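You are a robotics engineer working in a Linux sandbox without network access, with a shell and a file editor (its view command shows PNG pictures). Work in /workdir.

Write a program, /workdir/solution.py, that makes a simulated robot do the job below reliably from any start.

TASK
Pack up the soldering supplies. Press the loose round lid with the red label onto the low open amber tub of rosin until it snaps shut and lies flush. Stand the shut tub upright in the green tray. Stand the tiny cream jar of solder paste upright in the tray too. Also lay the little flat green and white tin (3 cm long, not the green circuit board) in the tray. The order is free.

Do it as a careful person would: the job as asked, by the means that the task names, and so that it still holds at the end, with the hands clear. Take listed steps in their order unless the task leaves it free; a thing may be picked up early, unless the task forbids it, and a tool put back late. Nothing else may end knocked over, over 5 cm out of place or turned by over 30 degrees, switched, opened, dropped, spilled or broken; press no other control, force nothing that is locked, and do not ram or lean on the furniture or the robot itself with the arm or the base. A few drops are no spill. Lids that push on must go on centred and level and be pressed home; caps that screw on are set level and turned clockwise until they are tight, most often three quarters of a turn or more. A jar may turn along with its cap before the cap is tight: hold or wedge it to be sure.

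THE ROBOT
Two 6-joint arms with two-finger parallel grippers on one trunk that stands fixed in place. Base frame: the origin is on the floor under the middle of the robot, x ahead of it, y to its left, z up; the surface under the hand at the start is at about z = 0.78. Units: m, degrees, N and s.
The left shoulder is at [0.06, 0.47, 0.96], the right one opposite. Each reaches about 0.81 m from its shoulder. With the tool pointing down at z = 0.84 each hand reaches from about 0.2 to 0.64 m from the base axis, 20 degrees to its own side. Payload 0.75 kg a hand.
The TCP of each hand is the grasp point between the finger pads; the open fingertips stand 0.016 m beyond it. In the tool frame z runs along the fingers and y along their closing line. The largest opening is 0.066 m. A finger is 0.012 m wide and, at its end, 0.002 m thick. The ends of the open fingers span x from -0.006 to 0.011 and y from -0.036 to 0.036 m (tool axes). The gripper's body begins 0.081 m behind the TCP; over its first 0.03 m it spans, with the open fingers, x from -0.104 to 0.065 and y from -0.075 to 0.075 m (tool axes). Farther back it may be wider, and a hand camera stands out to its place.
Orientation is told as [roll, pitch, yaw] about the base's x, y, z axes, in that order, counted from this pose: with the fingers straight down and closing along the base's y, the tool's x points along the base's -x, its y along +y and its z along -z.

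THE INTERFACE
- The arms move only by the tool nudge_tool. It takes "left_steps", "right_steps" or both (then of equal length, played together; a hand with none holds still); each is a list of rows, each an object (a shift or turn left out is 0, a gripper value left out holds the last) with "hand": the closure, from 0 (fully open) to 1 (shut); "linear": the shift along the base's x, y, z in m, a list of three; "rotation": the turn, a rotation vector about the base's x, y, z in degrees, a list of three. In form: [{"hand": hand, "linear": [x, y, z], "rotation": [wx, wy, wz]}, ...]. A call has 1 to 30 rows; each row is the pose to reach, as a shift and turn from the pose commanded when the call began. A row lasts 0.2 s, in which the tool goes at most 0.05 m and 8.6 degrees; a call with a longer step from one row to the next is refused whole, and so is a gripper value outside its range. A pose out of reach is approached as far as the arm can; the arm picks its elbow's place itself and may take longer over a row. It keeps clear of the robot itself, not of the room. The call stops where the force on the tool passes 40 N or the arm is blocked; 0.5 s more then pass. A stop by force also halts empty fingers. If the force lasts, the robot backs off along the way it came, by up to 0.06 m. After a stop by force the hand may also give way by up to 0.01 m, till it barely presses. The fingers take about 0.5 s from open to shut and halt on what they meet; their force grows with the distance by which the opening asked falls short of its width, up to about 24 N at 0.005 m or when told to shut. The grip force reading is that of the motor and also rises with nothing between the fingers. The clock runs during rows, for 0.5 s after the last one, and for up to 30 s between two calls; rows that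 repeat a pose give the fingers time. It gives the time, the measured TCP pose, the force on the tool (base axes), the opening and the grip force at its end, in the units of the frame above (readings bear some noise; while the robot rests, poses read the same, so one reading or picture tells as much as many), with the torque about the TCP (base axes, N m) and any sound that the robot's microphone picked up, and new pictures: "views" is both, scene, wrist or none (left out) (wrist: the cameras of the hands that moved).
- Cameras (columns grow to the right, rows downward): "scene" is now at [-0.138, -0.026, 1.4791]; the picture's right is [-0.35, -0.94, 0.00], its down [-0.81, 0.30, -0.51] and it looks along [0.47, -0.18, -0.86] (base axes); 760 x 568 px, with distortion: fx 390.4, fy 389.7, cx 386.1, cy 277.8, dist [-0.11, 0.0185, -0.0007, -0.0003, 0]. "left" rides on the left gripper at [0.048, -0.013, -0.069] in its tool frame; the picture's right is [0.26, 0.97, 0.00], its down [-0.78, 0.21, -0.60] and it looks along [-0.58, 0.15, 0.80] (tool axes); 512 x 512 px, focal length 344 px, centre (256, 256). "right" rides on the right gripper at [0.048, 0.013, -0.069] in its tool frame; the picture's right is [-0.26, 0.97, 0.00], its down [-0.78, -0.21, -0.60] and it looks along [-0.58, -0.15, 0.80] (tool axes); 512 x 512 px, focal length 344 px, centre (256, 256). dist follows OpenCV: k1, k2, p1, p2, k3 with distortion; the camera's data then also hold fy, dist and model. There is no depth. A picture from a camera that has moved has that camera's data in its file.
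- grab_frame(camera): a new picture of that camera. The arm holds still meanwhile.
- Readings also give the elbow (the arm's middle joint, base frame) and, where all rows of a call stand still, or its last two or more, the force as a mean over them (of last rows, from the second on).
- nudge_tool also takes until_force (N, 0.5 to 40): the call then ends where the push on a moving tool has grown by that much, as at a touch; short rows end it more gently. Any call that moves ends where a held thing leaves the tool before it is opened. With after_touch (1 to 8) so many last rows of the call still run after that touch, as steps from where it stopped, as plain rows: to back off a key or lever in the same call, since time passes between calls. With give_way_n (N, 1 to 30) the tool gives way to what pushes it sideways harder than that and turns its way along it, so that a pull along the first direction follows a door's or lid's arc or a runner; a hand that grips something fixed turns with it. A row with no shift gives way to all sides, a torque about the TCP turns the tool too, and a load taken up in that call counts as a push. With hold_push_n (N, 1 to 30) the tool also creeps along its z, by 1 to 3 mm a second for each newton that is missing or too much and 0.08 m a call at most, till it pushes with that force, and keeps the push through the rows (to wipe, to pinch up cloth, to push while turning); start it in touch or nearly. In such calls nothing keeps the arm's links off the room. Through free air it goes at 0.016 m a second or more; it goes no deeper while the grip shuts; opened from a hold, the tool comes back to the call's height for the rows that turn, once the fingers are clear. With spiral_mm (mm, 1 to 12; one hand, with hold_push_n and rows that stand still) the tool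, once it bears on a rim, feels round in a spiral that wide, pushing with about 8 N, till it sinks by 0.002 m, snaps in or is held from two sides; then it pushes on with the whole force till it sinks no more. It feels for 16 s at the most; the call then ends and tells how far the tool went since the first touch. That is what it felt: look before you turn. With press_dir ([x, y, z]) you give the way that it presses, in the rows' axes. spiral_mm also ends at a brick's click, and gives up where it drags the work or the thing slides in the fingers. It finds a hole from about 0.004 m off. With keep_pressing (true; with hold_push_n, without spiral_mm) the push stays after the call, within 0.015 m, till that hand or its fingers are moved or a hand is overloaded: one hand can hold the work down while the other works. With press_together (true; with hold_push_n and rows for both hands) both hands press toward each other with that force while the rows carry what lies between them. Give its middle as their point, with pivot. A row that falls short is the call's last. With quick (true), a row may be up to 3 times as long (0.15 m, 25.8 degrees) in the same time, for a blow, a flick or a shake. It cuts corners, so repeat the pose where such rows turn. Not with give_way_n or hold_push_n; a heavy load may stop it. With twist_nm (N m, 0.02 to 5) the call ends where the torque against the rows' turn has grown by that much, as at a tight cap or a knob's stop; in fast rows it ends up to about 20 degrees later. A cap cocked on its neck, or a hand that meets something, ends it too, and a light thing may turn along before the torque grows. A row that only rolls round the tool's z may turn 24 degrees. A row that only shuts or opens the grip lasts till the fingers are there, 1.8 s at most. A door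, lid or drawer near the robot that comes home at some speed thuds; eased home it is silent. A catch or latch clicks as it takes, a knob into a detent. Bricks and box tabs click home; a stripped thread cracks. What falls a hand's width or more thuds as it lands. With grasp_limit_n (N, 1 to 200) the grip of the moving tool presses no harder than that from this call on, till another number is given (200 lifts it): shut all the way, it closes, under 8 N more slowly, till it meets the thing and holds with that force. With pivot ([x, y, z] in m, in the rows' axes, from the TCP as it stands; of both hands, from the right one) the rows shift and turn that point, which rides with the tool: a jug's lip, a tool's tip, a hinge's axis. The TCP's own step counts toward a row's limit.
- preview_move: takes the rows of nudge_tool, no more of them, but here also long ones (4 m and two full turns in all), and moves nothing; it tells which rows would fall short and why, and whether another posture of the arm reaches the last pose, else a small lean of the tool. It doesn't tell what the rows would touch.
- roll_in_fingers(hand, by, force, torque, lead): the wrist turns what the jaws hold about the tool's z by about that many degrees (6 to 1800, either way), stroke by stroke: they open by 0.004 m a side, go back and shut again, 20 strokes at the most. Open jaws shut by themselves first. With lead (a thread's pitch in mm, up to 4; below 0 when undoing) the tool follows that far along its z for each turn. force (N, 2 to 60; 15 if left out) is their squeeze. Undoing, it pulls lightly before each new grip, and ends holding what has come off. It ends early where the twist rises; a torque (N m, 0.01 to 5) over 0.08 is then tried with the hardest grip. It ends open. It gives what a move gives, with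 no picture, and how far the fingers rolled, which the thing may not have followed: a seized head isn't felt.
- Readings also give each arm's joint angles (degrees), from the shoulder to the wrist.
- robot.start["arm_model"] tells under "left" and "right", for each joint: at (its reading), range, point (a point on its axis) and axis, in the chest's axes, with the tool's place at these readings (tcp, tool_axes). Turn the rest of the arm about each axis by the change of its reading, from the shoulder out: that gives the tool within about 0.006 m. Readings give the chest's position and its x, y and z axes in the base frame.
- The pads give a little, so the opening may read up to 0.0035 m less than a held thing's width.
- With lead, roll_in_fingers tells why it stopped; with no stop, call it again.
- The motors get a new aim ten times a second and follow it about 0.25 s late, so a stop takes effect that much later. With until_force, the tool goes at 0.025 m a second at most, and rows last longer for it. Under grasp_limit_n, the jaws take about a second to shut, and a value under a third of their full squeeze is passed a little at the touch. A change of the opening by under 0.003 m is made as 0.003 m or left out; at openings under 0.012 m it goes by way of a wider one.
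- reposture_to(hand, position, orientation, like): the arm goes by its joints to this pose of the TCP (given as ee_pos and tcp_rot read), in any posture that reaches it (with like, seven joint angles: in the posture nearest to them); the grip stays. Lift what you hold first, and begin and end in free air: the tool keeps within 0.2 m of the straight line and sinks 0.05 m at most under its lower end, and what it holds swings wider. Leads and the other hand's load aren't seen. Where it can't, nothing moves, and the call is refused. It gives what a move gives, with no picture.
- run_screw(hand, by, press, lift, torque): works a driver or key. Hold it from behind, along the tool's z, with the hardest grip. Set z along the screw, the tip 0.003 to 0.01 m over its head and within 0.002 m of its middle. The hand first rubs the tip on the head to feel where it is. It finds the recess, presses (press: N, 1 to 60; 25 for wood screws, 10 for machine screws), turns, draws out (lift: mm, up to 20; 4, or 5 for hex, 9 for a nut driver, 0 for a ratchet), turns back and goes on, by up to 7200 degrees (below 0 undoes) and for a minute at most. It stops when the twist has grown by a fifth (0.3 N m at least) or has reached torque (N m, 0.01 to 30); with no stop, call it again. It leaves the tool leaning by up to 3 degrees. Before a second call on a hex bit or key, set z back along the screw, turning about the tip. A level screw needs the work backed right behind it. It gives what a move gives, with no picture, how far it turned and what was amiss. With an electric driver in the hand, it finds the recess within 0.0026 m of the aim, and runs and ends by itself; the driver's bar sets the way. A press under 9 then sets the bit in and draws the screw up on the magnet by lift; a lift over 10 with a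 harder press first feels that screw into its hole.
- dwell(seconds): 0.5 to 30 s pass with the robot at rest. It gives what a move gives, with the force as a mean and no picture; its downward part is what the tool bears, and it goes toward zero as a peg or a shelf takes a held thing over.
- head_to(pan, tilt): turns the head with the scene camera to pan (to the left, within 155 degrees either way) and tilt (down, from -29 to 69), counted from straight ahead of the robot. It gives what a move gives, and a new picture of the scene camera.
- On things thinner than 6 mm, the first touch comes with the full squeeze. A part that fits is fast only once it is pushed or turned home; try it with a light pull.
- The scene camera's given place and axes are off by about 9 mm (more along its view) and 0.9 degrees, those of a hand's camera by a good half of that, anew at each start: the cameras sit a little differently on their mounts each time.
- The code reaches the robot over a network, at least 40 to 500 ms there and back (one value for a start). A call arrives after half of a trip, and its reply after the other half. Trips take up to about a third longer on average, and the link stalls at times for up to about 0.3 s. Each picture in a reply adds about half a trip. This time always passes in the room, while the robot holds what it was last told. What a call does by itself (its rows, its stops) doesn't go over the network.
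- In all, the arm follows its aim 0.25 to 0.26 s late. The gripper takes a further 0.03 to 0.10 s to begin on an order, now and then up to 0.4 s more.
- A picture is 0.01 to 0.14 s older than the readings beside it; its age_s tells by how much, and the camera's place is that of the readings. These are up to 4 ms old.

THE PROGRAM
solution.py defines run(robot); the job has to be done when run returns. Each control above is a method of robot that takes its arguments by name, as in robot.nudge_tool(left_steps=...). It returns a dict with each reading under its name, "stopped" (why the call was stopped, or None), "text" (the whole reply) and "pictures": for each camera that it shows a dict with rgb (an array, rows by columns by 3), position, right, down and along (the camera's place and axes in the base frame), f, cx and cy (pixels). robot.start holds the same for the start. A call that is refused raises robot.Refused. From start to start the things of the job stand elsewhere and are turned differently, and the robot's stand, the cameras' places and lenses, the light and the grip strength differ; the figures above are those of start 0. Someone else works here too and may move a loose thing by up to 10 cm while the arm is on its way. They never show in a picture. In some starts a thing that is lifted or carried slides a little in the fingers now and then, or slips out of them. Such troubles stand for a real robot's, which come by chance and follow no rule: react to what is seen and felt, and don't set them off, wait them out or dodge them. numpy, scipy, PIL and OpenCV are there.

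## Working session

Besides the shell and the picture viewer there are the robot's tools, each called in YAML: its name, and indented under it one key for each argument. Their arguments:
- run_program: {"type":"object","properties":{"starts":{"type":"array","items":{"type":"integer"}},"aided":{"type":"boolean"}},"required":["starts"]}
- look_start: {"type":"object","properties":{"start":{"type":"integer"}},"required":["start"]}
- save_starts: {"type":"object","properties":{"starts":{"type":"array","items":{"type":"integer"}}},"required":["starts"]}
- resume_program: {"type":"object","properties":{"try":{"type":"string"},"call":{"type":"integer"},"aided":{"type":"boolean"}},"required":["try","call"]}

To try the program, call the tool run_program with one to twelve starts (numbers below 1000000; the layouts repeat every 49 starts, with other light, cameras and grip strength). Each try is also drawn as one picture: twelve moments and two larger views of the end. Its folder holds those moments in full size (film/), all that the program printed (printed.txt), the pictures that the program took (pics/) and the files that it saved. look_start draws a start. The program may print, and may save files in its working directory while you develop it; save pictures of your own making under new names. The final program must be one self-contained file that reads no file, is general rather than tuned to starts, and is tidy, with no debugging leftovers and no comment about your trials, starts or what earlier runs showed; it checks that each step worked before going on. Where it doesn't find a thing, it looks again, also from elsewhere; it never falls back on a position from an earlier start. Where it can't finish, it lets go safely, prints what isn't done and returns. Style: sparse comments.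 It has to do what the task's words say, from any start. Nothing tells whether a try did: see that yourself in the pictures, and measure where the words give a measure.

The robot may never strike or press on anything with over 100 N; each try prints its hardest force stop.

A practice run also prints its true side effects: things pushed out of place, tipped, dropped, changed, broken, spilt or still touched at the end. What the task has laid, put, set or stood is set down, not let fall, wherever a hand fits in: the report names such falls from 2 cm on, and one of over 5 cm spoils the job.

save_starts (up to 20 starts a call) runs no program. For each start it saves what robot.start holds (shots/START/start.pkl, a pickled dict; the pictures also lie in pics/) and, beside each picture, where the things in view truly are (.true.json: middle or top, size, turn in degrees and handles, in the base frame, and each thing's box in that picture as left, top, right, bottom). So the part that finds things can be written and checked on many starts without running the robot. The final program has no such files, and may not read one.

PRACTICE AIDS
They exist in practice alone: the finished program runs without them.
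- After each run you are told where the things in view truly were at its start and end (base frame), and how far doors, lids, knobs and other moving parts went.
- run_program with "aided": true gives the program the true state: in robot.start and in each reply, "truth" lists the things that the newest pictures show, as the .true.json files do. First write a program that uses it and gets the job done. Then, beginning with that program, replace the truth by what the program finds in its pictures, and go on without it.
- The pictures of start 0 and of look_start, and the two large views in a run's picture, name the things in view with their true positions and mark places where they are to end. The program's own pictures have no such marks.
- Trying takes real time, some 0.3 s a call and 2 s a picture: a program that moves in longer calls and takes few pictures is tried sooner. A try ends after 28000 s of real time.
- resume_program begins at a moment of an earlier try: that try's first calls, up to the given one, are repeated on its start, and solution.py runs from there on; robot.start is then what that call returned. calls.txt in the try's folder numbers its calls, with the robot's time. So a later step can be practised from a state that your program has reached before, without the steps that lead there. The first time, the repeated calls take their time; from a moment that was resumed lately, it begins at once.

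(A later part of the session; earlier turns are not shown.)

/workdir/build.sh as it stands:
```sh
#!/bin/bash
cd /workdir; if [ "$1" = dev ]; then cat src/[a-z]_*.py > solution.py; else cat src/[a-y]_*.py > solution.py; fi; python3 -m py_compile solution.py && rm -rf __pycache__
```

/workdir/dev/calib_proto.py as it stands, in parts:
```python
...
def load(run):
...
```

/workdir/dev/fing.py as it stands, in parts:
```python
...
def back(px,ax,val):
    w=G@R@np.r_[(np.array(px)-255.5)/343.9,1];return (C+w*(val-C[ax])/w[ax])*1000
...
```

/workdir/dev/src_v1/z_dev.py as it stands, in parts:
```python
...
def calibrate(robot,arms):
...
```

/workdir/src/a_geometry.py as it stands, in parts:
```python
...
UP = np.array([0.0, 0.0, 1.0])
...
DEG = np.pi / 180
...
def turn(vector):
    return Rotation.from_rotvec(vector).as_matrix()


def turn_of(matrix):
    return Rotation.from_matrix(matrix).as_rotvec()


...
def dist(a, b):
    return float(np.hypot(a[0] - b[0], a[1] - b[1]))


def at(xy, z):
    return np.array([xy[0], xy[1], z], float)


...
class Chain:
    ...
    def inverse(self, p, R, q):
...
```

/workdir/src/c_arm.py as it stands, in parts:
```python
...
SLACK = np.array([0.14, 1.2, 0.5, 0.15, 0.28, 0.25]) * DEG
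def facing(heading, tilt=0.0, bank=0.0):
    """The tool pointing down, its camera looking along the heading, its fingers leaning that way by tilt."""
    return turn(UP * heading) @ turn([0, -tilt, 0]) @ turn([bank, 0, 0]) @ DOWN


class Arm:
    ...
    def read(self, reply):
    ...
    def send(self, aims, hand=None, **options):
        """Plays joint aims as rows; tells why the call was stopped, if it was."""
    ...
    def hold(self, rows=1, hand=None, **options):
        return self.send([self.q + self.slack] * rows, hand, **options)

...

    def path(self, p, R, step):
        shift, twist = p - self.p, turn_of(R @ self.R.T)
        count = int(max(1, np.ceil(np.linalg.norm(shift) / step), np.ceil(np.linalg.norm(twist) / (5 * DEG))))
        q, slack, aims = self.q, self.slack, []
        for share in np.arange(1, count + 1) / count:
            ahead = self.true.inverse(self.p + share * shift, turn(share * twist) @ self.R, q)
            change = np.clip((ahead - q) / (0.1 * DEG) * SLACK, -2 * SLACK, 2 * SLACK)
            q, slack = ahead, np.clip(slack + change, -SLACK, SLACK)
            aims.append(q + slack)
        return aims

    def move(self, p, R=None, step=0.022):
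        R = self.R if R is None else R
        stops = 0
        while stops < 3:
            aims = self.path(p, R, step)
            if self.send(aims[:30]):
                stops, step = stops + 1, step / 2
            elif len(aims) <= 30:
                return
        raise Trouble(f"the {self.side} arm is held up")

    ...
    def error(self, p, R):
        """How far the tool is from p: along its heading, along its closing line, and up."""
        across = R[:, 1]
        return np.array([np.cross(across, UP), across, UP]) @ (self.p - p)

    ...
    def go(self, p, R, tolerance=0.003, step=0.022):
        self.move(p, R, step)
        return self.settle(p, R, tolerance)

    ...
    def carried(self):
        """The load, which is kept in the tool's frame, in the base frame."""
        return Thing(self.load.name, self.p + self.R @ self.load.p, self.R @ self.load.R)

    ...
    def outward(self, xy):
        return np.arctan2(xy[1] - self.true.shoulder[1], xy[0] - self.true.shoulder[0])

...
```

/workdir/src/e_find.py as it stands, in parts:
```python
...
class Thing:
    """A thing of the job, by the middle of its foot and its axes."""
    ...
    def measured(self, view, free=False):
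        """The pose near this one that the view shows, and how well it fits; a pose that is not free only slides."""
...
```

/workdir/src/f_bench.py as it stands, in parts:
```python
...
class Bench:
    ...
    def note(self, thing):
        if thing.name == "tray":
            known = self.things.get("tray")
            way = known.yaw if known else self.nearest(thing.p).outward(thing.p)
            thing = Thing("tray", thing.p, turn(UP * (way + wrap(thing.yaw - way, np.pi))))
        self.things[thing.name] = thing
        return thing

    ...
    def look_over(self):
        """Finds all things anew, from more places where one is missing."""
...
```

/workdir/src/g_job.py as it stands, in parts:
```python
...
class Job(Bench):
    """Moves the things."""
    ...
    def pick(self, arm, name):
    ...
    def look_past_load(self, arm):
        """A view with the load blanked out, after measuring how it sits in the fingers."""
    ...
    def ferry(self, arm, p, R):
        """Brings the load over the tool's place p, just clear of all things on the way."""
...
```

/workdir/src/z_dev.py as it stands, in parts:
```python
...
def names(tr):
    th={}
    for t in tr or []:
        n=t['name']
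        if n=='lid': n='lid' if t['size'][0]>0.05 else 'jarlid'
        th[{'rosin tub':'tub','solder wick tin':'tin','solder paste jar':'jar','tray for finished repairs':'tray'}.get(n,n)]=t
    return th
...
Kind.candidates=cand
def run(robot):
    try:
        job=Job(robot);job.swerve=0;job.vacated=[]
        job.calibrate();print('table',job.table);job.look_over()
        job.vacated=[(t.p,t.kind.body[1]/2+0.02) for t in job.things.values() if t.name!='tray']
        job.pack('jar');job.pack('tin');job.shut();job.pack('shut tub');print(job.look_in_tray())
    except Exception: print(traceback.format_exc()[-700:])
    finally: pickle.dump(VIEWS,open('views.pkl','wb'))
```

```bash
cd /workdir && sed -n '/pack(tin)/,$p' runs/014_start17/trace.txt | grep -v "cand \|free': True" | cut -c1-170 | sed 's/  */ /g' | grep -v "^ \[[0-9]*\] move.*n=1 err \[ *-\?[01]\.[0-9] *-\?[01]\.[0-9] *-\?[01]\.[0-9]\]"
```

```text
[65] pack(tin)
 [65] hand_over(tin)
 [65] pick(left, tin)
 [66] settle([ 399. -209.4 870.8], R(h61,t0), 0.003) True n=0 err [ 0.9 -0.2 0.5] F [ 0. -1. -9.]
 [67] move([ 330. -420. 1000.8], R(h10,t0)) None n=1 err [ 1.7 4.4 6.5] F [ 12. 4. 2.]
 [68] set_gap(0.066) None n=1 p [ 326.5 421. 1007.9] gap 0.066 F [ 3. -0. 0.]
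 [68] grasp_for(left, <tin [ 459.2 28.3 780.8] yaw 48 lean 0.0>) -> (R(h-42,t16),0.043)
 [69] move([ 443.6 42.6 868.9], R(h-42,t16)) None n=1 err [ -0.9 0.8 -16.5] F [-14. 16. 0.]
 [70] measured(view23) -> (<tin [ 459. 28.6 780.8] yaw 48 lean 0.0>,0.9667)
 [70] find(tin, (view23), [ 459.2 28.3 780.8], 0.12) -> <tin [ 459. 28.6 780.8] yaw 48 lean 0.0>
 [70] grasp_for(left, <tin [ 459. 28.6 780.8] yaw 48 lean 0.0>) -> (R(h-42,t16),0.043)
 [71] set_gap(0.043) None n=1 p [ 444. 42.1 851.6] gap 0.043 F [-15. 16. -0.]
 [72] move([ 448.6 38. 843.9], R(h-42,t16)) None n=1 err [-2.6 0.1 -0.6] F [ 4. -3. 6.]
 [73] settle([ 454.5 32.6 815.9], R(h-42,t16), 0.003) True n=0 err [-1.1 0.6 -1.4] F [-15. 14. 2.]
 [74] measured(view24) -> (<tin [ 459.4 28.2 780.8] yaw 48 lean 0.0>,1)
 [74] find(tin, (view24), [ 459. 28.6 780.8], 0.05) -> <tin [ 459.4 28.2 780.8] yaw 48 lean 0.0>
 [75] move([ 456.7 30.7 807.9], R(h-42,t16), 0.004) None n=1 err [-0.1 0.3 0. ] F [-15. 17. 1.]
 [75] settle([ 456.7 30.7 807.9], R(h-42,t16), (0.0012,0.001,0.0015)) True n=0 err [-0.1 0.3 0. ] F [-15. 17. 1.]
 [76] move([ 458.6 28.9 798.7], R(h-42,t16), 0.003) None n=1 err [ 0.1 0. 0.4] F [-14. 15. 4.]
 [76] settle([ 458.6 28.9 798.7], R(h-42,t16), (0.0015,0.002,0.0008), 5) True n=0 err [ 0.1 0. 0.4] F [-14. 15. 4.]
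 [77] grip 0.0283 [ 459. 28.6 799.1]
 [77] place_for() -> ([ 269.8 0.5 799.1],R(h-72,t16),0.0403)
 [77] ferry(left, [ 269.8 0.5 799.1], R(h-72,t16))
 [78] move([ 459. 28.6 832.5], R(h-42,t16), 0.005) None n=1 err [ 1.3 -2.1 -0.2] F [ 1. -1. -8.]
 [78] settle([ 459. 28.6 832.5], R(h-42,t16), 0.003) True n=0 err [ 1.3 -2.1 -0.2] F [ 1. -1. -8.]
 [79] move([ 269.8 0.5 832.5], R(h-72,t16), 0.012) None n=1 err [-0.9 1.9 4.1] F [ 9. -17. -4.]
 [80] settle([ 269.8 0.5 832.5], R(h-72,t16), 0.003) True n=1 err [-0.3 -0.7 -0.1] F [-5. 11. 2.]
 [80] set_down(left, [ 269.8 0.5 799.1], R(h-72,t16), 0.0403)
 [81] move([ 269.8 0.5 805.1], R(h-72,t16), 0.005) None n=1 err [-2.8 -0.6 0.6] F [ 3. -3. 5.]
 [82] settle([ 269.8 0.5 805.1], R(h-72,t16), 0.002) True n=1 err [-0.7 -0.5 -0.1] F [ 0. -2. 4.]
 [83] move([ 269.8 0.5 798.1], R(h-72,t16), 0.003) None n=1 err [ 2.7 0.9 0.6] F [-6. 12. 5.]
 [83] settle([ 269.8 0.5 798.1], R(h-72,t16), (0.004,0.004,0.0015), 2) True n=0 err [ 2.7 0.9 0.6] F [-6. 12. 5.]
 [84] set_gap(0.0403) None n=1 p [272.5 -2. 798.8] gap 0.0403 F [-4. 8. 5.]
 [85] move([272.5 -2. 818.9], R(h-72,t17), 0.005) None n=1 err [ 1. -0.9 1.1] F [-1. 2. -9.]
 [85] settle([272.5 -2. 818.9], R(h-72,t17), 0.003) True n=0 err [ 1. -0.9 1.1] F [-1. 2. -9.]
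 [87] measured(view25) -> (<tin [271.8 -2. 780.8] yaw 18 lean 0.0>,1)
 [87] find(tin, (view25), [271.8 -2.4 780.8], 0.05) -> <tin [271.8 -2. 780.8] yaw 18 lean 0.0>
 [87] set_down(left, [ 269.8 0.5 799.1], R(h-72,t16), 0.0403) -> <tin [271.8 -2. 780.8] yaw 18 lean 0.0>
 [87] pick(right, tin)
 [88] move([ 269.1 10.2 870.8], R(h-72,t17), 0.005) None n=1 err [ 2.1 0.3 0.4] F [-2. 2. -9.]
 [88] settle([ 269.1 10.2 870.8], R(h-72,t17), 0.003) True n=0 err [ 2.1 0.3 0.4] F [-2. 2. -9.]
 [89] move([ 330. 420. 1000.8], R(h-10,t0)) None n=1 err [ 1.3 -3.5 10.6] F [-0. 0. -9.]
 [90] set_gap(0.066) None n=1 p [ 328. -418.3 1008.6] gap 0.066 F [ 1. 1. -2.]
 [90] grasp_for(right, <tin [271.8 -2. 780.8] yaw 18 lean 0.0>) -> (R(h108,t0),0.043)
 [91] move([ 270.8 1.1 867.2], R(h108,t0)) None n=1 err [ -4.1 -0.7 -13.1] F [ -9. -18. -0.]
 [92] measured(view26) -> (<tin [271.2 -2.1 780.8] yaw 18 lean 0.0>,1)
 [92] find(tin, (view26), [271.8 -2. 780.8], 0.12) -> <tin [271.2 -2.1 780.8] yaw 18 lean 0.0>
 [92] grasp_for(right, <tin [271.2 -2.1 780.8] yaw 18 lean 0.0>) -> (R(h108,t0),0.043)
 [93] set_gap(0.043) None n=1 p [273.3 -1.5 854.1] gap 0.043 F [ -5. -15. 0.]
 [94] move([ 270.2 1. 842.2], R(h108,t0)) None n=1 err [-2. 2. -1.2] F [ 1. 3. 6.]
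 [95] settle([ 270.2 1. 814.2], R(h108,t0), 0.003) True n=0 err [-0.4 1.7 1.2] F [ 1. 2. 5.]
 [96] measured(view27) -> (<tin [271.3 -2.2 780.8] yaw 18 lean 0.0>,1)
 [96] find(tin, (view27), [271.2 -2.1 780.8], 0.05) -> <tin [271.3 -2.2 780.8] yaw 18 lean 0.0>
 [97] move([ 270.3 0.9 806.2], R(h108,t0), 0.004) None n=1 err [-1. 1.8 -1.5] F [-2. -4. 4.]
 [100] settle([ 270.3 0.9 806.2], R(h108,t0), (0.0012,0.001,0.0015)) True n=3 err [ 1.1 -0.5 0.9] F [ -4. -11. -0.]
 [103] settle([ 270.3 0.9 797. ], R(h108,t0), (0.0015,0.002,0.0008), 5) True n=2 err [-0.5 0.3 -0.4] F [ 3. 8. 4.]
 [104] grip 0.0283 [ 269.7 0.4 796.6]
 [104] place_for() -> ([ 406.1 -165.1 800.6],R(h63,t0),0.0403)
 [104] ferry(right, [ 406.1 -165.1 800.6], R(h63,t0))
 [105] move([ 269.7 0.4 843.6], R(h108,t0), 0.005) None n=1 err [ 2.4 -2.3 -1.6] F [-0. 0. -9.]
 [105] settle([ 269.7 0.4 843.6], R(h108,t0), 0.003) True n=0 err [ 2.4 -2.3 -1.6] F [-0. 0. -9.]
 [106] move([ 406.1 -165.1 843.6], R(h63,t0), 0.012) None n=1 err [-1.8 2.4 2.4] F [ 8. 9. -6.]
 [106] settle([ 406.1 -165.1 843.6], R(h63,t0), 0.003) True n=0 err [-1.8 2.4 2.4] F [ 8. 9. -6.]
 [106] set_down(right, [ 406.1 -165.1 800.6], R(h63,t0), 0.0403)
 [107] settle([ 406.1 -165.1 806.6], R(h63,t0), 0.002) True n=0 err [-0.6 0.2 1.7] F [ 1. 2. 5.]
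 [108] settle([ 406.1 -165.1 799.6], R(h63,t0), (0.004,0.004,0.0015), 2) True n=0 err [-1.1 0.2 0.9] F [-5. -3. 8.]
 [109] set_gap(0.0403) None n=1 p [ 407.1 -166.4 800.4] gap 0.0403 F [ 3. 2. 11.]
 [110] move([ 407.1 -166.4 821.2], R(h63,t1), 0.005) None n=1 err [ 2. -1.1 -1. ] F [ 0. -1. -9.]
 [110] settle([ 407.1 -166.4 821.2], R(h63,t1), 0.003) True n=0 err [ 2. -1.1 -1. ] F [ 0. -1. -9.]
 [111] move([ 404.9 -166. 836.2], R(h63,t1), 0.008) None n=1 err [-1. 1.4 -1.4] F [13. 10. -7.]
 [112] measured(view28) -> (<tin [ 400.8 -166.9 784.8] yaw 153 lean 0.0>,0.9778)
 [112] find(tin, (view28), [ 404. -168.8 784.8], 0.05) -> <tin [ 400.8 -166.9 784.8] yaw 153 lean 0.0>
 [112] set_down(right, [ 406.1 -165.1 800.6], R(h63,t0), 0.0403) -> <tin [ 400.8 -166.9 784.8] yaw 153 lean 0.0>
[112] shut()
 [112] hand_over(tub)
 [112] pick(left, tub)
 [113] move([ 402.5 -166.4 870.8], R(h63,t1), 0.005) None n=1 err [ 2.7 -0.8 1.5] F [ 1. 0. -9.]
 [113] settle([ 402.5 -166.4 870.8], R(h63,t1), 0.003) True n=0 err [ 2.7 -0.8 1.5] F [ 1. 0. -9.]
 [114] move([ 330. -420. 1000.8], R(h10,t0)) None n=1 err [-0.2 3. 10. ] F [ 13. 5. 2.]
 [115] set_gap(0.066) None n=1 p [ 331.9 418.1 1016.9] gap 0.066 F [ 1. 1. -1.]
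 [115] grasp_for(left, <tub [ 388.1 12. 780.8] yaw -0 lean 0.0>) -> (R(h-54,t8),0.066)
 [116] move([ 382.2 20.3 883.4], R(h-54,t8)) None n=1 err [ -4.4 -1.5 -20.3] F [-14. 18. -1.]
 [117] measured(view29) -> (<tub [ 388. 12.2 780.8] yaw -0 lean 0.0>,0.9333)
 [117] find(tub, (view29), [ 388.1 12. 780.8], 0.12) -> <tub [ 388. 12.2 780.8] yaw -0 lean 0.0>
 [117] grasp_for(left, <tub [ 388. 12.2 780.8] yaw -0 lean 0.0>) -> (R(h-54,t8),0.066)
 [118] set_gap(0.066) None n=1 p [ 378.8 22. 862.7] gap 0.066 F [-12. 16. -1.]
 [119] move([ 384.2 17.5 858.4], R(h-54,t8)) None n=1 err [-2.1 0.1 -0.8] F [ 13. -18. -1.]
 [120] move([ 386.5 14.3 830.4], R(h-54,t8), 0.008) None n=1 err [-2.2 -0.9 -2.4] F [ 4. -5. 4.]
 [120] settle([ 386.5 14.3 830.4], R(h-54,t8), 0.003) True n=0 err [-2.2 -0.9 -2.4] F [ 4. -5. 4.]
 [121] measured(view30) -> (<tub [ 388.1 11.8 780.8] yaw 0 lean 0.0>,0.8556)
 [121] find(tub, (view30), [ 388. 12.2 780.8], 0.05) -> <tub [ 388.1 11.8 780.8] yaw 0 lean 0.0>
 [122] settle([ 387.2 13.1 822.4], R(h-54,t8), (0.0012,0.001,0.0015)) True n=0 err [ 0.1 0.4 0.3] F [-14. 17. 1.]
 [123] settle([ 388.7 10.9 803. ], R(h-54,t8), (0.0015,0.002,0.0008), 5) True n=0 err [ 0.1 1.1 0.4] F [-12. 16. 3.]
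 [124] grip 0.0557 [ 390.1 10.4 803.5]
 [124] place_for() -> ([286.8 -2.2 803.5],R(h-69,t8),0.066)
 [124] ferry(left, [286.8 -2.2 803.5], R(h-69,t8))
 [125] move([ 390.1 10.4 821.5], R(h-54,t8), 0.005) None n=1 err [ 0.5 -0.4 -2. ] F [-2. 3. -9.]
 [125] settle([ 390.1 10.4 821.5], R(h-54,t8), 0.003) True n=0 err [ 0.5 -0.4 -2. ] F [-2. 3. -9.]
 [126] move([286.8 -2.2 821.5], R(h-69,t8), 0.012) None n=1 err [-0.5 -0.5 2.3] F [ 9. -20. -4.]
 [126] settle([286.8 -2.2 821.5], R(h-69,t8), 0.003) True n=0 err [-0.5 -0.5 2.3] F [ 9. -20. -4.]
 [126] set_down(left, [286.8 -2.2 803.5], R(h-69,t8), 0.066)
 [127] move([286.8 -2.2 809.5], R(h-69,t8), 0.005) None n=1 err [-1. -0.5 0.8] F [ 2. -4. 5.]
 [127] settle([286.8 -2.2 809.5], R(h-69,t8), 0.002) True n=0 err [-1. -0.5 0.8] F [ 2. -4. 5.]
 [128] settle([286.8 -2.2 802.5], R(h-69,t8), (0.004,0.004,0.0015), 2) True n=0 err [ 1.2 1.2 0.3] F [-8. 16. 4.]
 [129] set_gap(0.066) None n=1 p [288.6 -3.2 802.8] gap 0.0655 F [-5. 13. 3.]
 [130] move([288.6 -3.2 833.4], R(h-69,t8), 0.005) None n=1 err [ 0.5 -1. 0.5] F [-2. 2. -9.]
 [130] settle([288.6 -3.2 833.4], R(h-69,t8), 0.003) True n=0 err [ 0.5 -1. 0.5] F [-2. 2. -9.]
 [132] measured(view31) -> (<tub [287.7 -1.2 780.8] yaw -0 lean 0.0>,0.9667)
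 [132] find(tub, (view31), [287.6 -0.7 780.8], 0.05) -> <tub [287.7 -1.2 780.8] yaw -0 lean 0.0>
 [132] set_down(left, [286.8 -2.2 803.5], R(h-69,t8), 0.066) -> <tub [287.7 -1.2 780.8] yaw -0 lean 0.0>
 [132] pick(left, lid)
 [133] settle([ 285.4 5.5 860.8], R(h-69,t8), 0.003) True n=0 err [ 1.5 0.7 1.2] F [-1. 2. -8.]
 [134] set_gap(0.066) None n=1 p [ 286.9 3.9 862.6] gap 0.0655 F [-1. 1. -9.]
 [134] grasp_for(left, <lid [ 329.7 97.2 780.8] yaw 0 lean 0.0>) -> (R(h-54,t0),0.066)
 [136] measured(view32) -> (<lid [ 329.4 97.4 780.8] yaw 0 lean 0.0>,1)
 [136] find(lid, (view32), [ 329.7 97.2 780.8], 0.12) -> <lid [ 329.4 97.4 780.8] yaw 0 lean 0.0>
 [136] grasp_for(left, <lid [ 329.4 97.4 780.8] yaw 0 lean 0.0>) -> (R(h-54,t0),0.066)
 [137] set_gap(0.066) None n=1 p [ 332.5 96.2 869.7] gap 0.0655 F [ 8. -12. -4.]
 [138] move([ 331.4 94.8 844. ], R(h-54,t0)) None n=1 err [-2.3 -1.4 0.2] F [ 2. -2. 6.]
 [139] settle([ 331.4 94.8 816. ], R(h-54,t0), 0.003) True n=0 err [-1.4 0.4 0.3] F [ 2. -4. 5.]
 [140] measured(view33) -> (<lid [ 329.1 97.5 780.8] yaw 0 lean 0.0>,1)
 [140] find(lid, (view33), [ 329.4 97.4 780.8], 0.05) -> <lid [ 329.1 97.5 780.8] yaw 0 lean 0.0>
 [142] settle([ 331.1 94.8 808. ], R(h-54,t0), (0.0012,0.0004,0.0015)) True n=1 err [ 0.2 0.2 -0.1] F [-7. 10. -2.]
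 [143] move([ 331.1 94.8 797.5], R(h-54,t0), 0.003) None n=1 err [-1. 0.2 0.4] F [ 3. -3. 5.]
 [143] settle([ 331.1 94.8 797.5], R(h-54,t0), (0.0015,0.002,0.0008), 5) True n=0 err [-1. 0.2 0.4] F [ 3. -3. 5.]
 [144] grip 0.0605 [ 331.3 96. 797.4]
 [144] seat_lid(left)
 [144] ferry(left, [277.2 -25.7 818.8], R(h-64,t0))
 [145] move([ 331.3 96. 830.8], R(h-54,t0), 0.005) None n=1 err [ 3.4 -0.3 3.2] F [-2. 1. -9.]
 [146] settle([ 331.3 96. 830.8], R(h-54,t0), 0.003) True n=1 err [-0.9 -0.2 -2.6] F [ 7. -10. -3.]
 [147] move([277.2 -25.7 830.8], R(h-64,t0), 0.012) None n=1 err [-1.1 1.6 -2.6] F [-9. 21. 0.]
 [147] settle([277.2 -25.7 830.8], R(h-64,t0), 0.003) True n=0 err [-1.1 1.6 -2.6] F [-9. 21. 0.]
 [148] measured(view34) -> (<tub [288. -1.2 780.8] yaw -0 lean 0.0>,0.8913)
 [155] settle([289.1 -3.3 821.8], R(h-64,t0), (0.0005,0.0005,0.0012)) True n=5 err [-0.1 0.2 -0.1] F [-6. 12. 0.]
 [156] move([289.1 -3.3 811.8], R(h-64,t0), 0.002) None n=1 err [ 2.8 0.4 6. ] F [-4. 8. 8.]
 [157] ferry(left, [277.6 -25.5 818.8], R(h-64,t0))
 [158] move([290.7 -5.5 830.8], R(h-64,t1), 0.005) None n=1 err [-1.7 0.5 -5.1] F [-2. 2. -9.]
 [159] settle([290.7 -5.5 830.8], R(h-64,t1), 0.003) True n=1 err [-0.2 -0.3 -0.1] F [ 11. -22. -3.]
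 [160] settle([277.6 -25.5 830.8], R(h-64,t0), 0.003) True n=0 err [-1.8 0.6 -1.1] F [-9. 21. 0.]
 [161] measured(view35) -> (<tub [288.1 -0.8 780.8] yaw -0 lean 0.0>,0.8889)
 [163] move([288.8 -2.1 821.9], R(h-64,t6), 0.003) None n=1 err [-1.3 0.8 -2. ] F [ 1. -2. 5.]
 [164] settle([288.8 -2.1 821.9], R(h-64,t6), (0.0005,0.0005,0.0012)) True n=1 err [ 0.3 0. -0.6] F [-6. 13. -2.]
 [165] move([288.8 -2.1 811.9], R(h-64,t6), 0.002) None n=1 err [ 0.7 0.2 5.2] F [ 3. -3. 9.]
 [166] ferry(left, [277.2 -24.3 818.7], R(h-64,t6))
 [167] move([289.3 -2.8 830.9], R(h-64,t7), 0.005) None n=1 err [ 3.3 -0.4 2.3] F [-1. 1. -8.]
 [168] settle([289.3 -2.8 830.9], R(h-64,t7), 0.003) True n=1 err [-0.5 0.3 -0.2] F [ 7. -15. -3.]
 [169] settle([277.2 -24.3 830.9], R(h-64,t6), 0.003) True n=0 err [-0.2 -0.4 -1.1] F [-9. 20. 0.]
 [170] measured(view36) -> (<tub [289.1 -2.1 780.8] yaw -0 lean 0.0>,0.7551)
 [171] move([289.1 -2.5 826.9], R(h-64,t12), 0.008) None n=1 err [ 1.1 -0. 2.2] F [ 9. -19. -4.]
 [177] settle([289.1 -2.5 821.9], R(h-64,t12), (0.0005,0.0005,0.0012)) True n=5 err [-0.3 -0.1 0.1] F [ 4. -7. 3.]
 [178] move([289.1 -2.5 811.9], R(h-64,t12), 0.002) None n=1 err [-1.3 -0.2 2.8] F [-4. 10. 9.]
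 [179] press(left, (0.005,0.009,0.013))
 [181] !! None snap [289.7 -4.7 813.3] 0.0605
 [182] press(left, (0.005,0.009,0.013)) -> True
 [183] set_gap(0.066) None n=1 p [288.5 -3.5 807.8] gap 0.066 F [-4. 9. 3.]
 [184] settle([288.5 -3.5 836.4], R(h-64,t12), 0.003) True n=0 err [ 0.1 0.3 -0.2] F [-0. 3. -9.]
 [185] measured(view37) -> (<shut tub [289.3 -4.9 780.8] yaw -0 lean 0.0>,1)
 [185] find(shut tub, (view37), [289.6 -4.7 780.8], 0.05) -> <shut tub [289.3 -4.9 780.8] yaw -0 lean 0.0>
[185] pack(shut tub)
 [185] pick(right, shut tub)
 [186] settle([288.9 -3.9 870.8], R(h-64,t11), 0.003) True n=0 err [ 1.3 -0.4 -1.4] F [-1. 3. -8.]
 [187] move([ 330. 420. 1000.8], R(h-10,t0)) None n=1 err [ 0.9 -3.4 11. ] F [-0. -1. -9.]
 [188] set_gap(0.066) None n=1 p [ 326.1 -419.9 1014.3] gap 0.066 F [ 4. -1. 2.]
 [188] grasp_for(right, <shut tub [289.3 -4.9 780.8] yaw -0 lean 0.0>) -> (R(h64,t0),0.066)
 [189] move([290.8 -2. 885. ], R(h64,t0)) None n=1 err [ -0.8 -4.8 -16.3] F [ -9. -18. -1.]
 [190] measured(view38) -> (<shut tub [289.4 -5.5 780.8] yaw 0 lean 0.0>,1)
 [190] find(shut tub, (view38), [289.3 -4.9 780.8], 0.12) -> <shut tub [289.4 -5.5 780.8] yaw 0 lean 0.0>
 [190] grasp_for(right, <shut tub [289.4 -5.5 780.8] yaw 0 lean 0.0>) -> (R(h64,t0),0.066)
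 [191] set_gap(0.066) None n=1 p [294.6 -3.6 868.7] gap 0.066 F [ -8. -17. -0.]
 [192] move([290.9 -2.5 860. ], R(h64,t0)) None n=1 err [-2.7 1.3 -1.1] F [10. 20. -2.]
 [193] move([290.9 -2.5 832. ], R(h64,t0), 0.008) None n=1 err [-1.5 -0.5 -3.1] F [ 0. 3. 6.]
 [196] settle([290.9 -2.5 832. ], R(h64,t0), 0.003) True n=3 err [ 0.9 -0.5 0.4] F [ -7. -16. -0.]
 [197] measured(view39) -> (<shut tub [289.7 -5.4 780.8] yaw -0 lean 0.0>,1)
 [197] find(shut tub, (view39), [289.4 -5.5 780.8], 0.05) -> <shut tub [289.7 -5.4 780.8] yaw -0 lean 0.0>
 [198] move([291.2 -2.4 824. ], R(h64,t0), 0.004) None n=1 err [-1.8 -0.6 -3.7] F [ 1. 3. 6.]
 [203] settle([291.2 -2.4 824. ], R(h64,t0), (0.0012,0.0004,0.0015)) True n=5 err [ 0.8 -0.1 1.4] F [-2. -5. -3.]
 [206] settle([291.2 -2.4 804. ], R(h64,t0), (0.0015,0.002,0.0008), 5) True n=2 err [ 0.7 0.4 0.5] F [ -6. -13. -1.]
 [207] grip 0.0628 [290.8 -1.2 804.8]
 [207] place_for() -> ([ 418.6 -108.5 808.8],R(h34,t0),0.066)
 [207] ferry(right, [ 418.6 -108.5 808.8], R(h34,t0))
 [208] move([290.8 -1.2 842.8], R(h64,t0), 0.005) None n=1 err [ 1.3 0.2 -2.6] F [ 0. 0. -10.]
 [208] settle([290.8 -1.2 842.8], R(h64,t0), 0.003) True n=0 err [ 1.3 0.2 -2.6] F [ 0. 0. -10.]
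 [209] move([ 418.6 -108.5 842.8], R(h34,t0), 0.012) None n=1 err [-3.2 0.2 0.1] F [ -9. -10. -4.]
 [212] settle([ 418.6 -108.5 842.8], R(h34,t0), 0.003) True n=3 err [-1.3 0.1 -1.9] F [ 5. 5. -8.]
 [212] set_down(right, [ 418.6 -108.5 808.8], R(h34,t0), 0.066)
 [213] move([ 418.6 -108.5 814.8], R(h34,t0), 0.005) None n=1 err [ 1.2 0.5 3.7] F [ 2. 2. 5.]
 [214] settle([ 418.6 -108.5 814.8], R(h34,t0), 0.002) True n=1 err [ 0.6 0.1 1.2] F [ 2. 2. 6.]
 [215] move([ 418.6 -108.5 807.8], R(h34,t0), 0.003) None n=1 err [ 3.3 0.9 3.9] F [-12. -13. 2.]
 [216] settle([ 418.6 -108.5 807.8], R(h34,t0), (0.004,0.004,0.0015), 2) True n=1 err [ 0.5 0.3 0.9] F [ 13. 15. 4.]
 [217] set_gap(0.066) None n=1 p [ 417.2 -109.6 806.9] gap 0.066 F [ 5. 6. 2.]
 [218] move([ 417.2 -109.6 839. ], R(h34,t0), 0.005) None n=1 err [ 0.4 -0.3 -4.9] F [ -0. 1. -10.]
 [219] settle([ 417.2 -109.6 839. ], R(h34,t0), 0.003) True n=1 err [-0.2 0.1 -1.2] F [16. 16. -4.]
 [220] move([ 418. -108.5 854. ], R(h34,t0), 0.008) None n=1 err [ 2. 0.4 1.4] F [ 1. 1. -8.]
 [221] measured(view40) -> (<shut tub [ 415.1 -110.2 784.8] yaw 0 lean 0.0>,1)
 [221] find(shut tub, (view40), [ 415.4 -110.1 784.8], 0.05) -> <shut tub [ 415.1 -110.2 784.8] yaw 0 lean 0.0>
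 [221] set_down(right, [ 418.6 -108.5 808.8], R(h34,t0), 0.066) -> <shut tub [ 415.1 -110.2 784.8] yaw 0 lean 0.0>
[221] look_in_tray()
 [222] settle([ 419. -107.2 860.8], R(h34,t0), 0.003) True n=0 err [ 1.4 0.3 1.7] F [ 0. 1. -9.]
 [223] move([ 374.3 -158.5 955.6], R(h14,t8)) None n=1 err [ 1.1 0.8 3.1] F [13. 14. -0.]
 [226] find(tray, (view41,view42), [ 407.9 -150.2 780.8], 0.2) -> None
 [226] measured(view42) -> (<jar [ 394.2 -211.1 784.8] yaw 0 lean 0.0>,1)
 [226] find(jar, (view41,view42), [ 407.9 -150.2 780.8], 0.12) -> <jar [ 394.2 -211.1 784.8] yaw 0 lean 0.0>
 [226] measured(view42) -> (<tin [ 400.5 -166.9 784.8] yaw 153 lean 0.0>,0.8778)
 [226] find(tin, (view41,view42), [ 407.9 -150.2 780.8], 0.12) -> <tin [ 400.5 -166.9 784.8] yaw 153 lean 0.0>
 [226] measured(view41) -> (<shut tub [ 415.5 -109.9 784.8] yaw -0 lean 0.0>,1)
 [226] find(shut tub, (view41,view42), [ 407.9 -150.2 780.8], 0.12) -> <shut tub [ 415.5 -109.9 784.8] yaw -0 lean 0.0>
[226] look_in_tray() -> (jar,tin,shut tub)
```

View /workdir/runs/014_start17/film.png

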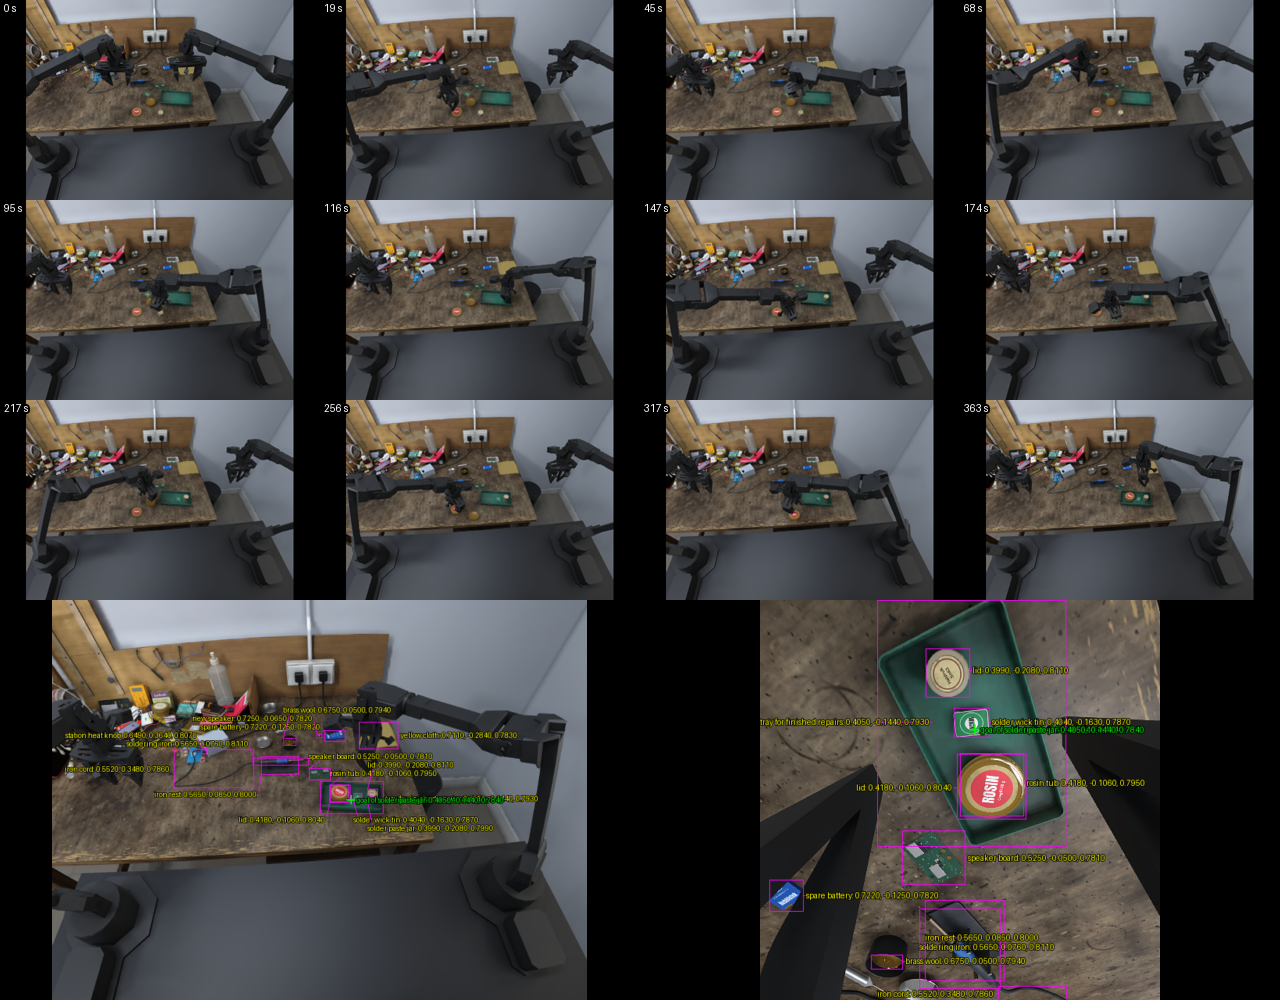

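```bash
cd /workdir && python3 - <<'EOF'
s=open('src/c_arm.py').read()
i=s.index('    def path(');j=s.index('    def move(')
s=s[:i]+'''    def path(self, poses):
        """Joint aims that lead through the poses by as much as friction holds each joint back."""
        q, slack, aims = self.q, self.slack, []
        for p, R in poses:
            ahead = self.true.inverse(p, R, q)
            change = np.clip((ahead - q) / (0.1 * DEG) * SLACK, -2 * SLACK, 2 * SLACK)
            q, slack = ahead, np.clip(slack + change, -SLACK, SLACK)
            aims.append(q + slack)
        return aims

    def line(self, p, R, step):
        """Poses on the straight way to a pose, closer together towards both ends."""
        shift, twist = p - self.p, turn_of(R @ self.R.T)
        length = max(np.linalg.norm(shift), np.linalg.norm(twist) * 0.25)
        steps = np.zeros(0)
        while steps.sum() < length + 1e-9:
            rows = np.arange(len(steps) + 1)
            steps = np.minimum(step, np.minimum(0.005 * (rows + 1), 0.002 * 1.6 ** rows[::-1]))
        return [(self.p + share * shift, turn(share * twist) @ self.R) for share in steps.cumsum() / steps.sum()]

'''+s[j:]
s=s.replace("aims = self.path(p, R, step)","aims = self.path(self.line(p, R, step))")
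open('src/c_arm.py','w').write(s)
s=open('src/z_dev.py').read()
i=s.index('def run(robot)')
open('dev/z_head.py','w').write(s[:i])
open('dev/z_run1.py','w').write(s[i:])
open('src/z_dev.py','w').write(s[:i]+'''def run(robot):
    try:
        job=Job(robot);job.swerve=0;job.vacated=[]
        job.calibrate();job.look_over()
        arm=job.arms[0];job.pick(arm,'lid');rng=np.random.default_rng(0);home=job.things['tub'].p
        for k in range(36):
            tub=job.things['tub']
            mode=k%3;yaw=rng.uniform(-18,18)*DEG
            R=facing(arm.outward(tub.p)+yaw);R=turn(np.cross(R@arm.load.R[:,2],UP))@R
            aside=-0.015*R[:,0]*[1,1,0]-0.02*arm.sign*R[:,1]
            job.ferry(arm,at(tub.p,tub.top)+aside-R@arm.load.p,R)
            old=tub.p;tub,agree=tub.measured(job.look_past_load(arm));job.note(tub)
            lean=np.degrees(np.arcsin(arm.load.R[0,2]));T=names(arm.reply['truth'])
            print(f'   moved {(tub.p-old)[:2]*1000} agree {agree:.2f} lean {lean:.1f} load {arm.load.p*1000}',file=OUT)
            R=turn(np.cross(R@arm.load.R[:,2],UP))@R;arm.heard=''
            out=np.cross(R[:,1],UP);c=CALLS[0]
            def pose(ahead,up,tilt=0):
                Q=turn(-tilt*DEG*R[:,1])@R
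                return at(tub.p,tub.top+up/1000)+ahead/1000*out-Q@arm.load.p,Q
            if mode==0:
                arm.move(*pose(0,8),0.008);arm.go(*pose(0,2.5),[0.0005,0.0005,0.001],0.003);arm.move(*pose(0,-5.5),0.002)
            else:
                tilt=(6,9)[mode-1]
                arm.move(*pose(-3,12,tilt),0.008);arm.go(*pose(-3,2+tilt/2,tilt),[0.001,0.0006,0.001],0.003)
                keys=np.array([[-3,2+tilt/2,tilt],[-3,0.5,tilt],[2,0,tilt],[4,-3,tilt/3],[5,-5.5,0]])
                rows=[pose(*[np.interp(t,range(5),keys[:,i]) for i in range(3)]) for t in np.arange(1,17)/4]
                arm.send(arm.path(rows))
            e=arm.error(*pose(0,0));arm.hold(2)
            T=names(arm.reply.get('truth'))
            print(k,'mode',mode,f'yaw {yaw/DEG:.0f}','err',e*1000,f'depth {(tub.top-arm.carried().p[2])*1000:.1f}',CALLS[0]-c,arm.heard,end=' ',file=OUT)
            job.look_past_load(arm);h=arm.carried();T=names(arm.reply.get('truth'))
            print(f'seen depth {(tub.top-h.p[2])*1000:.1f} lean {h.lean/DEG:.1f}','rel yaw',(T['lid']['yaw']-T['tub']['yaw'])%36 if 'tub' in T else '?',file=OUT,flush=True)
            if 'snap' in arm.heard: break
            job.note(Thing('tub',at(h.p,job.table),np.eye(3)))
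            if tub.top-h.p[2]>0.003 and dist(h.p,home)>0.008:
                arm.move(at(home,h.p[2]+0.001)-arm.R@arm.load.p,arm.R,0.003);job.note(Thing('tub',at(arm.carried().p,job.table),np.eye(3)))
    except Exception: print(traceback.format_exc()[-700:])
OUT=open('rig.txt','w')
''')
EOF
./build.sh dev
```

```text
(no output)
```

run_program:
  starts: [24]
  aided: true

```text
start 24: the program ran to its end; ended at 368 s after 214 calls; force stops 0; side effects: none; picture: runs/015_start24/film.png
truly, at the start (base frame, m): rosin tub middle [0.317, 0.016, 0.791], turned 23.0 degrees; solder wick tin middle [0.408, 0.016, 0.783], turned -127.0 degrees; finished tray top [0.347, -0.183, 0.784], turned 37.0 degrees; solder paste jar middle [0.25, -0.04, 0.795], turned -90.0 degrees; lid middle [0.25, -0.04, 0.807], turned -90.0 degrees; lid middle [0.28, 0.1, 0.784], turned -90.0 degrees; tray for finished repairs middle [0.347, -0.183, 0.793], turned 37.0 degrees; soldering iron middle [0.515, 0.076, 0.811], turned 0.0 degrees; speaker board middle [0.475, -0.05, 0.781], turned -90.0 degrees; iron rest middle [0.515, 0.085, 0.8], turned -90.0 degrees; yellow cloth middle [0.661, -0.284, 0.783], its own corners [[0.58, -0.212, 0.787], [0.59, -0.359, 0.783], [0.737, -0.354, 0.784], [0.724, -0.211, 0.783]], 100% lying open
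truly, at the end (base frame, m): rosin tub middle [0.317, 0.017, 0.791], turned 26.0 degrees; solder wick tin middle [0.408, 0.016, 0.783], turned -127.0 degrees; finished tray top [0.347, -0.183, 0.784], turned 37.0 degrees; solder paste jar middle [0.25, -0.04, 0.795], turned -90.0 degrees; lid middle [0.317, 0.017, 0.801], turned -113.0 degrees; lid middle [0.25, -0.04, 0.807], turned -90.0 degrees; speaker board middle [0.475, -0.05, 0.781], turned -90.0 degrees; soldering iron middle [0.515, 0.076, 0.811], turned 0.0 degrees; iron rest middle [0.515, 0.085, 0.8], turned -90.0 degrees; tray for finished repairs middle [0.347, -0.183, 0.793], turned 37.0 degrees; brass wool middle [0.625, 0.05, 0.794]; brass wool pot middle [0.625, 0.05, 0.795], turned -90.0 degrees; screw dish middle [0.645, 0.15, 0.787], turned -90.0 degrees; new speaker middle [0.675, -0.065, 0.782], turned -90.0 degrees; iron cord middle [0.502, 0.348, 0.786]; spare battery middle [0.672, -0.125, 0.782], turned 94.0 degrees
truly, parts that move: station heat knob turns from -120 (shut) to 120 (open) degrees: -120 at the start, -120 to -120 on the way, -120 at the end
Traceback (most recent call last):
  File "solution.py", line 1061, in run
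    arm.move(*pose(-3,12,tilt),0.008);arm.go(*pose(-3,2+tilt/2,tilt),[0.001,0.0006,0.001],0.003)
    ~~~~~~~~^^^^^^^^^^^^^^^^^^^^^^^^^
  File "solution.py", line 1007, in g
    try: r=f(self,*a,**k)
           ~^^^^^^^^^^^^^
  File "solution.py", line 364, in move
    if self.send(aims[:30]):
       ~~~~~~~~~^^^^^^^^^^^
  File "solution.py", line 1023, in send
    try: return _send(self,aims,hand,**o)
                ~~~~~^^^^^^^^^^^^^^^^^^^^
  File "solution.py", line 330, in send
    raise Trouble(f"the {name} has left the fingers")
<run_path>.Trouble: the lid has left the fingers
```

```bash
cd /workdir && paste -d' ' - - < <(tail -n +2 runs/015_start24/rig.txt) | sed 's/  */ /g'
```

```text
0 mode 0 yaw 5 err [ 1.5 -1. -1.6] depth 1.8 11 seen depth 2.0 lean 6.4 rel yaw 33.0 moved [ 0.9 -0.2] agree 1.00 lean -7.2 load [ 4.1 0. 15.3]
1 mode 1 yaw -8 err [ 5.7 0.8 -0. ] depth 4.1 4 seen depth 3.8 lean 0.1 rel yaw 21.0 moved [ 0.7 -0.9] agree 1.00 lean -7.2 load [ 4.1 0. 15.4]
2 mode 2 yaw -17 err [ 8.9 1. 0.2] depth -0.0 5 seen depth 0.1 lean 1.7 rel yaw 11.0 moved [-1.4 2.6] agree 0.88 lean -9.5 load [ 4.3 0.1 15.3]
3 mode 0 yaw -17 err [ 0.8 -0.1 -3.6] depth 3.4 16 seen depth 3.7 lean 0.7 rel yaw 10.0 moved [ 0.4 1.8] agree 1.00 lean -11.3 load [ 5.2 -0.1 23.3]
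4 mode 1 yaw 11 err [ 3.8 -1.3 -3.8] depth 3.7 11 seen depth 3.9 lean 0.4 rel yaw 5.0 moved [ 0.7 1.3] agree 1.00 lean -12.1 load [ 5.2 -0.1 23.1]
5 mode 2 yaw 15 err [ 3.8 -0.1 -3.8] depth 3.8 7 seen depth 3.8 lean 0.3 rel yaw 8.0 moved [ 0.6 1.1] agree 1.00 lean -12.4 load [ 5.3 -0.1 23.2]
6 mode 0 yaw 4 err [ 2.5 0.2 -0.1] depth 0.9 8 seen depth 2.3 lean 6.2 rel yaw 34.0 moved [-1.1 1.3] agree 0.97 lean -19.7 load [ 6.5 -0.2 23.3]
7 mode 1 yaw 8 err [ 5. -1.1 -3.9] depth 3.9 9 seen depth 3.4 lean 0.5 rel yaw 1.0 moved [ 0.3 1.1] agree 1.00 lean -19.7 load [ 6.5 -0.2 23.3]
8 mode 2 yaw 2 err [ 4.1 -0.6 -3.6] depth 3.6 9 seen depth 3.9 lean 0.4 rel yaw 28.0 moved [-0. 1.] agree 0.97 lean -20.0 load [ 6.7 -0.1 23.4]
9 mode 0 yaw 16 err [ 0.8 0.3 -0.9] depth 4.0 10 seen depth 3.8 lean 0.4 rel yaw 6.0 moved [ 1.1 0.8] agree 0.92 lean -20.3 load [ 6.7 -0.1 23.4]
10 mode 1 yaw 11 err [ 6.1 -0.6 -3.8] depth 3.8 6 seen depth 3.8 lean 0.4 rel yaw 35.0 moved [ 0.3 1.3] agree 1.00 lean -20.9 load [ 6.8 -0.1 23.4]
```

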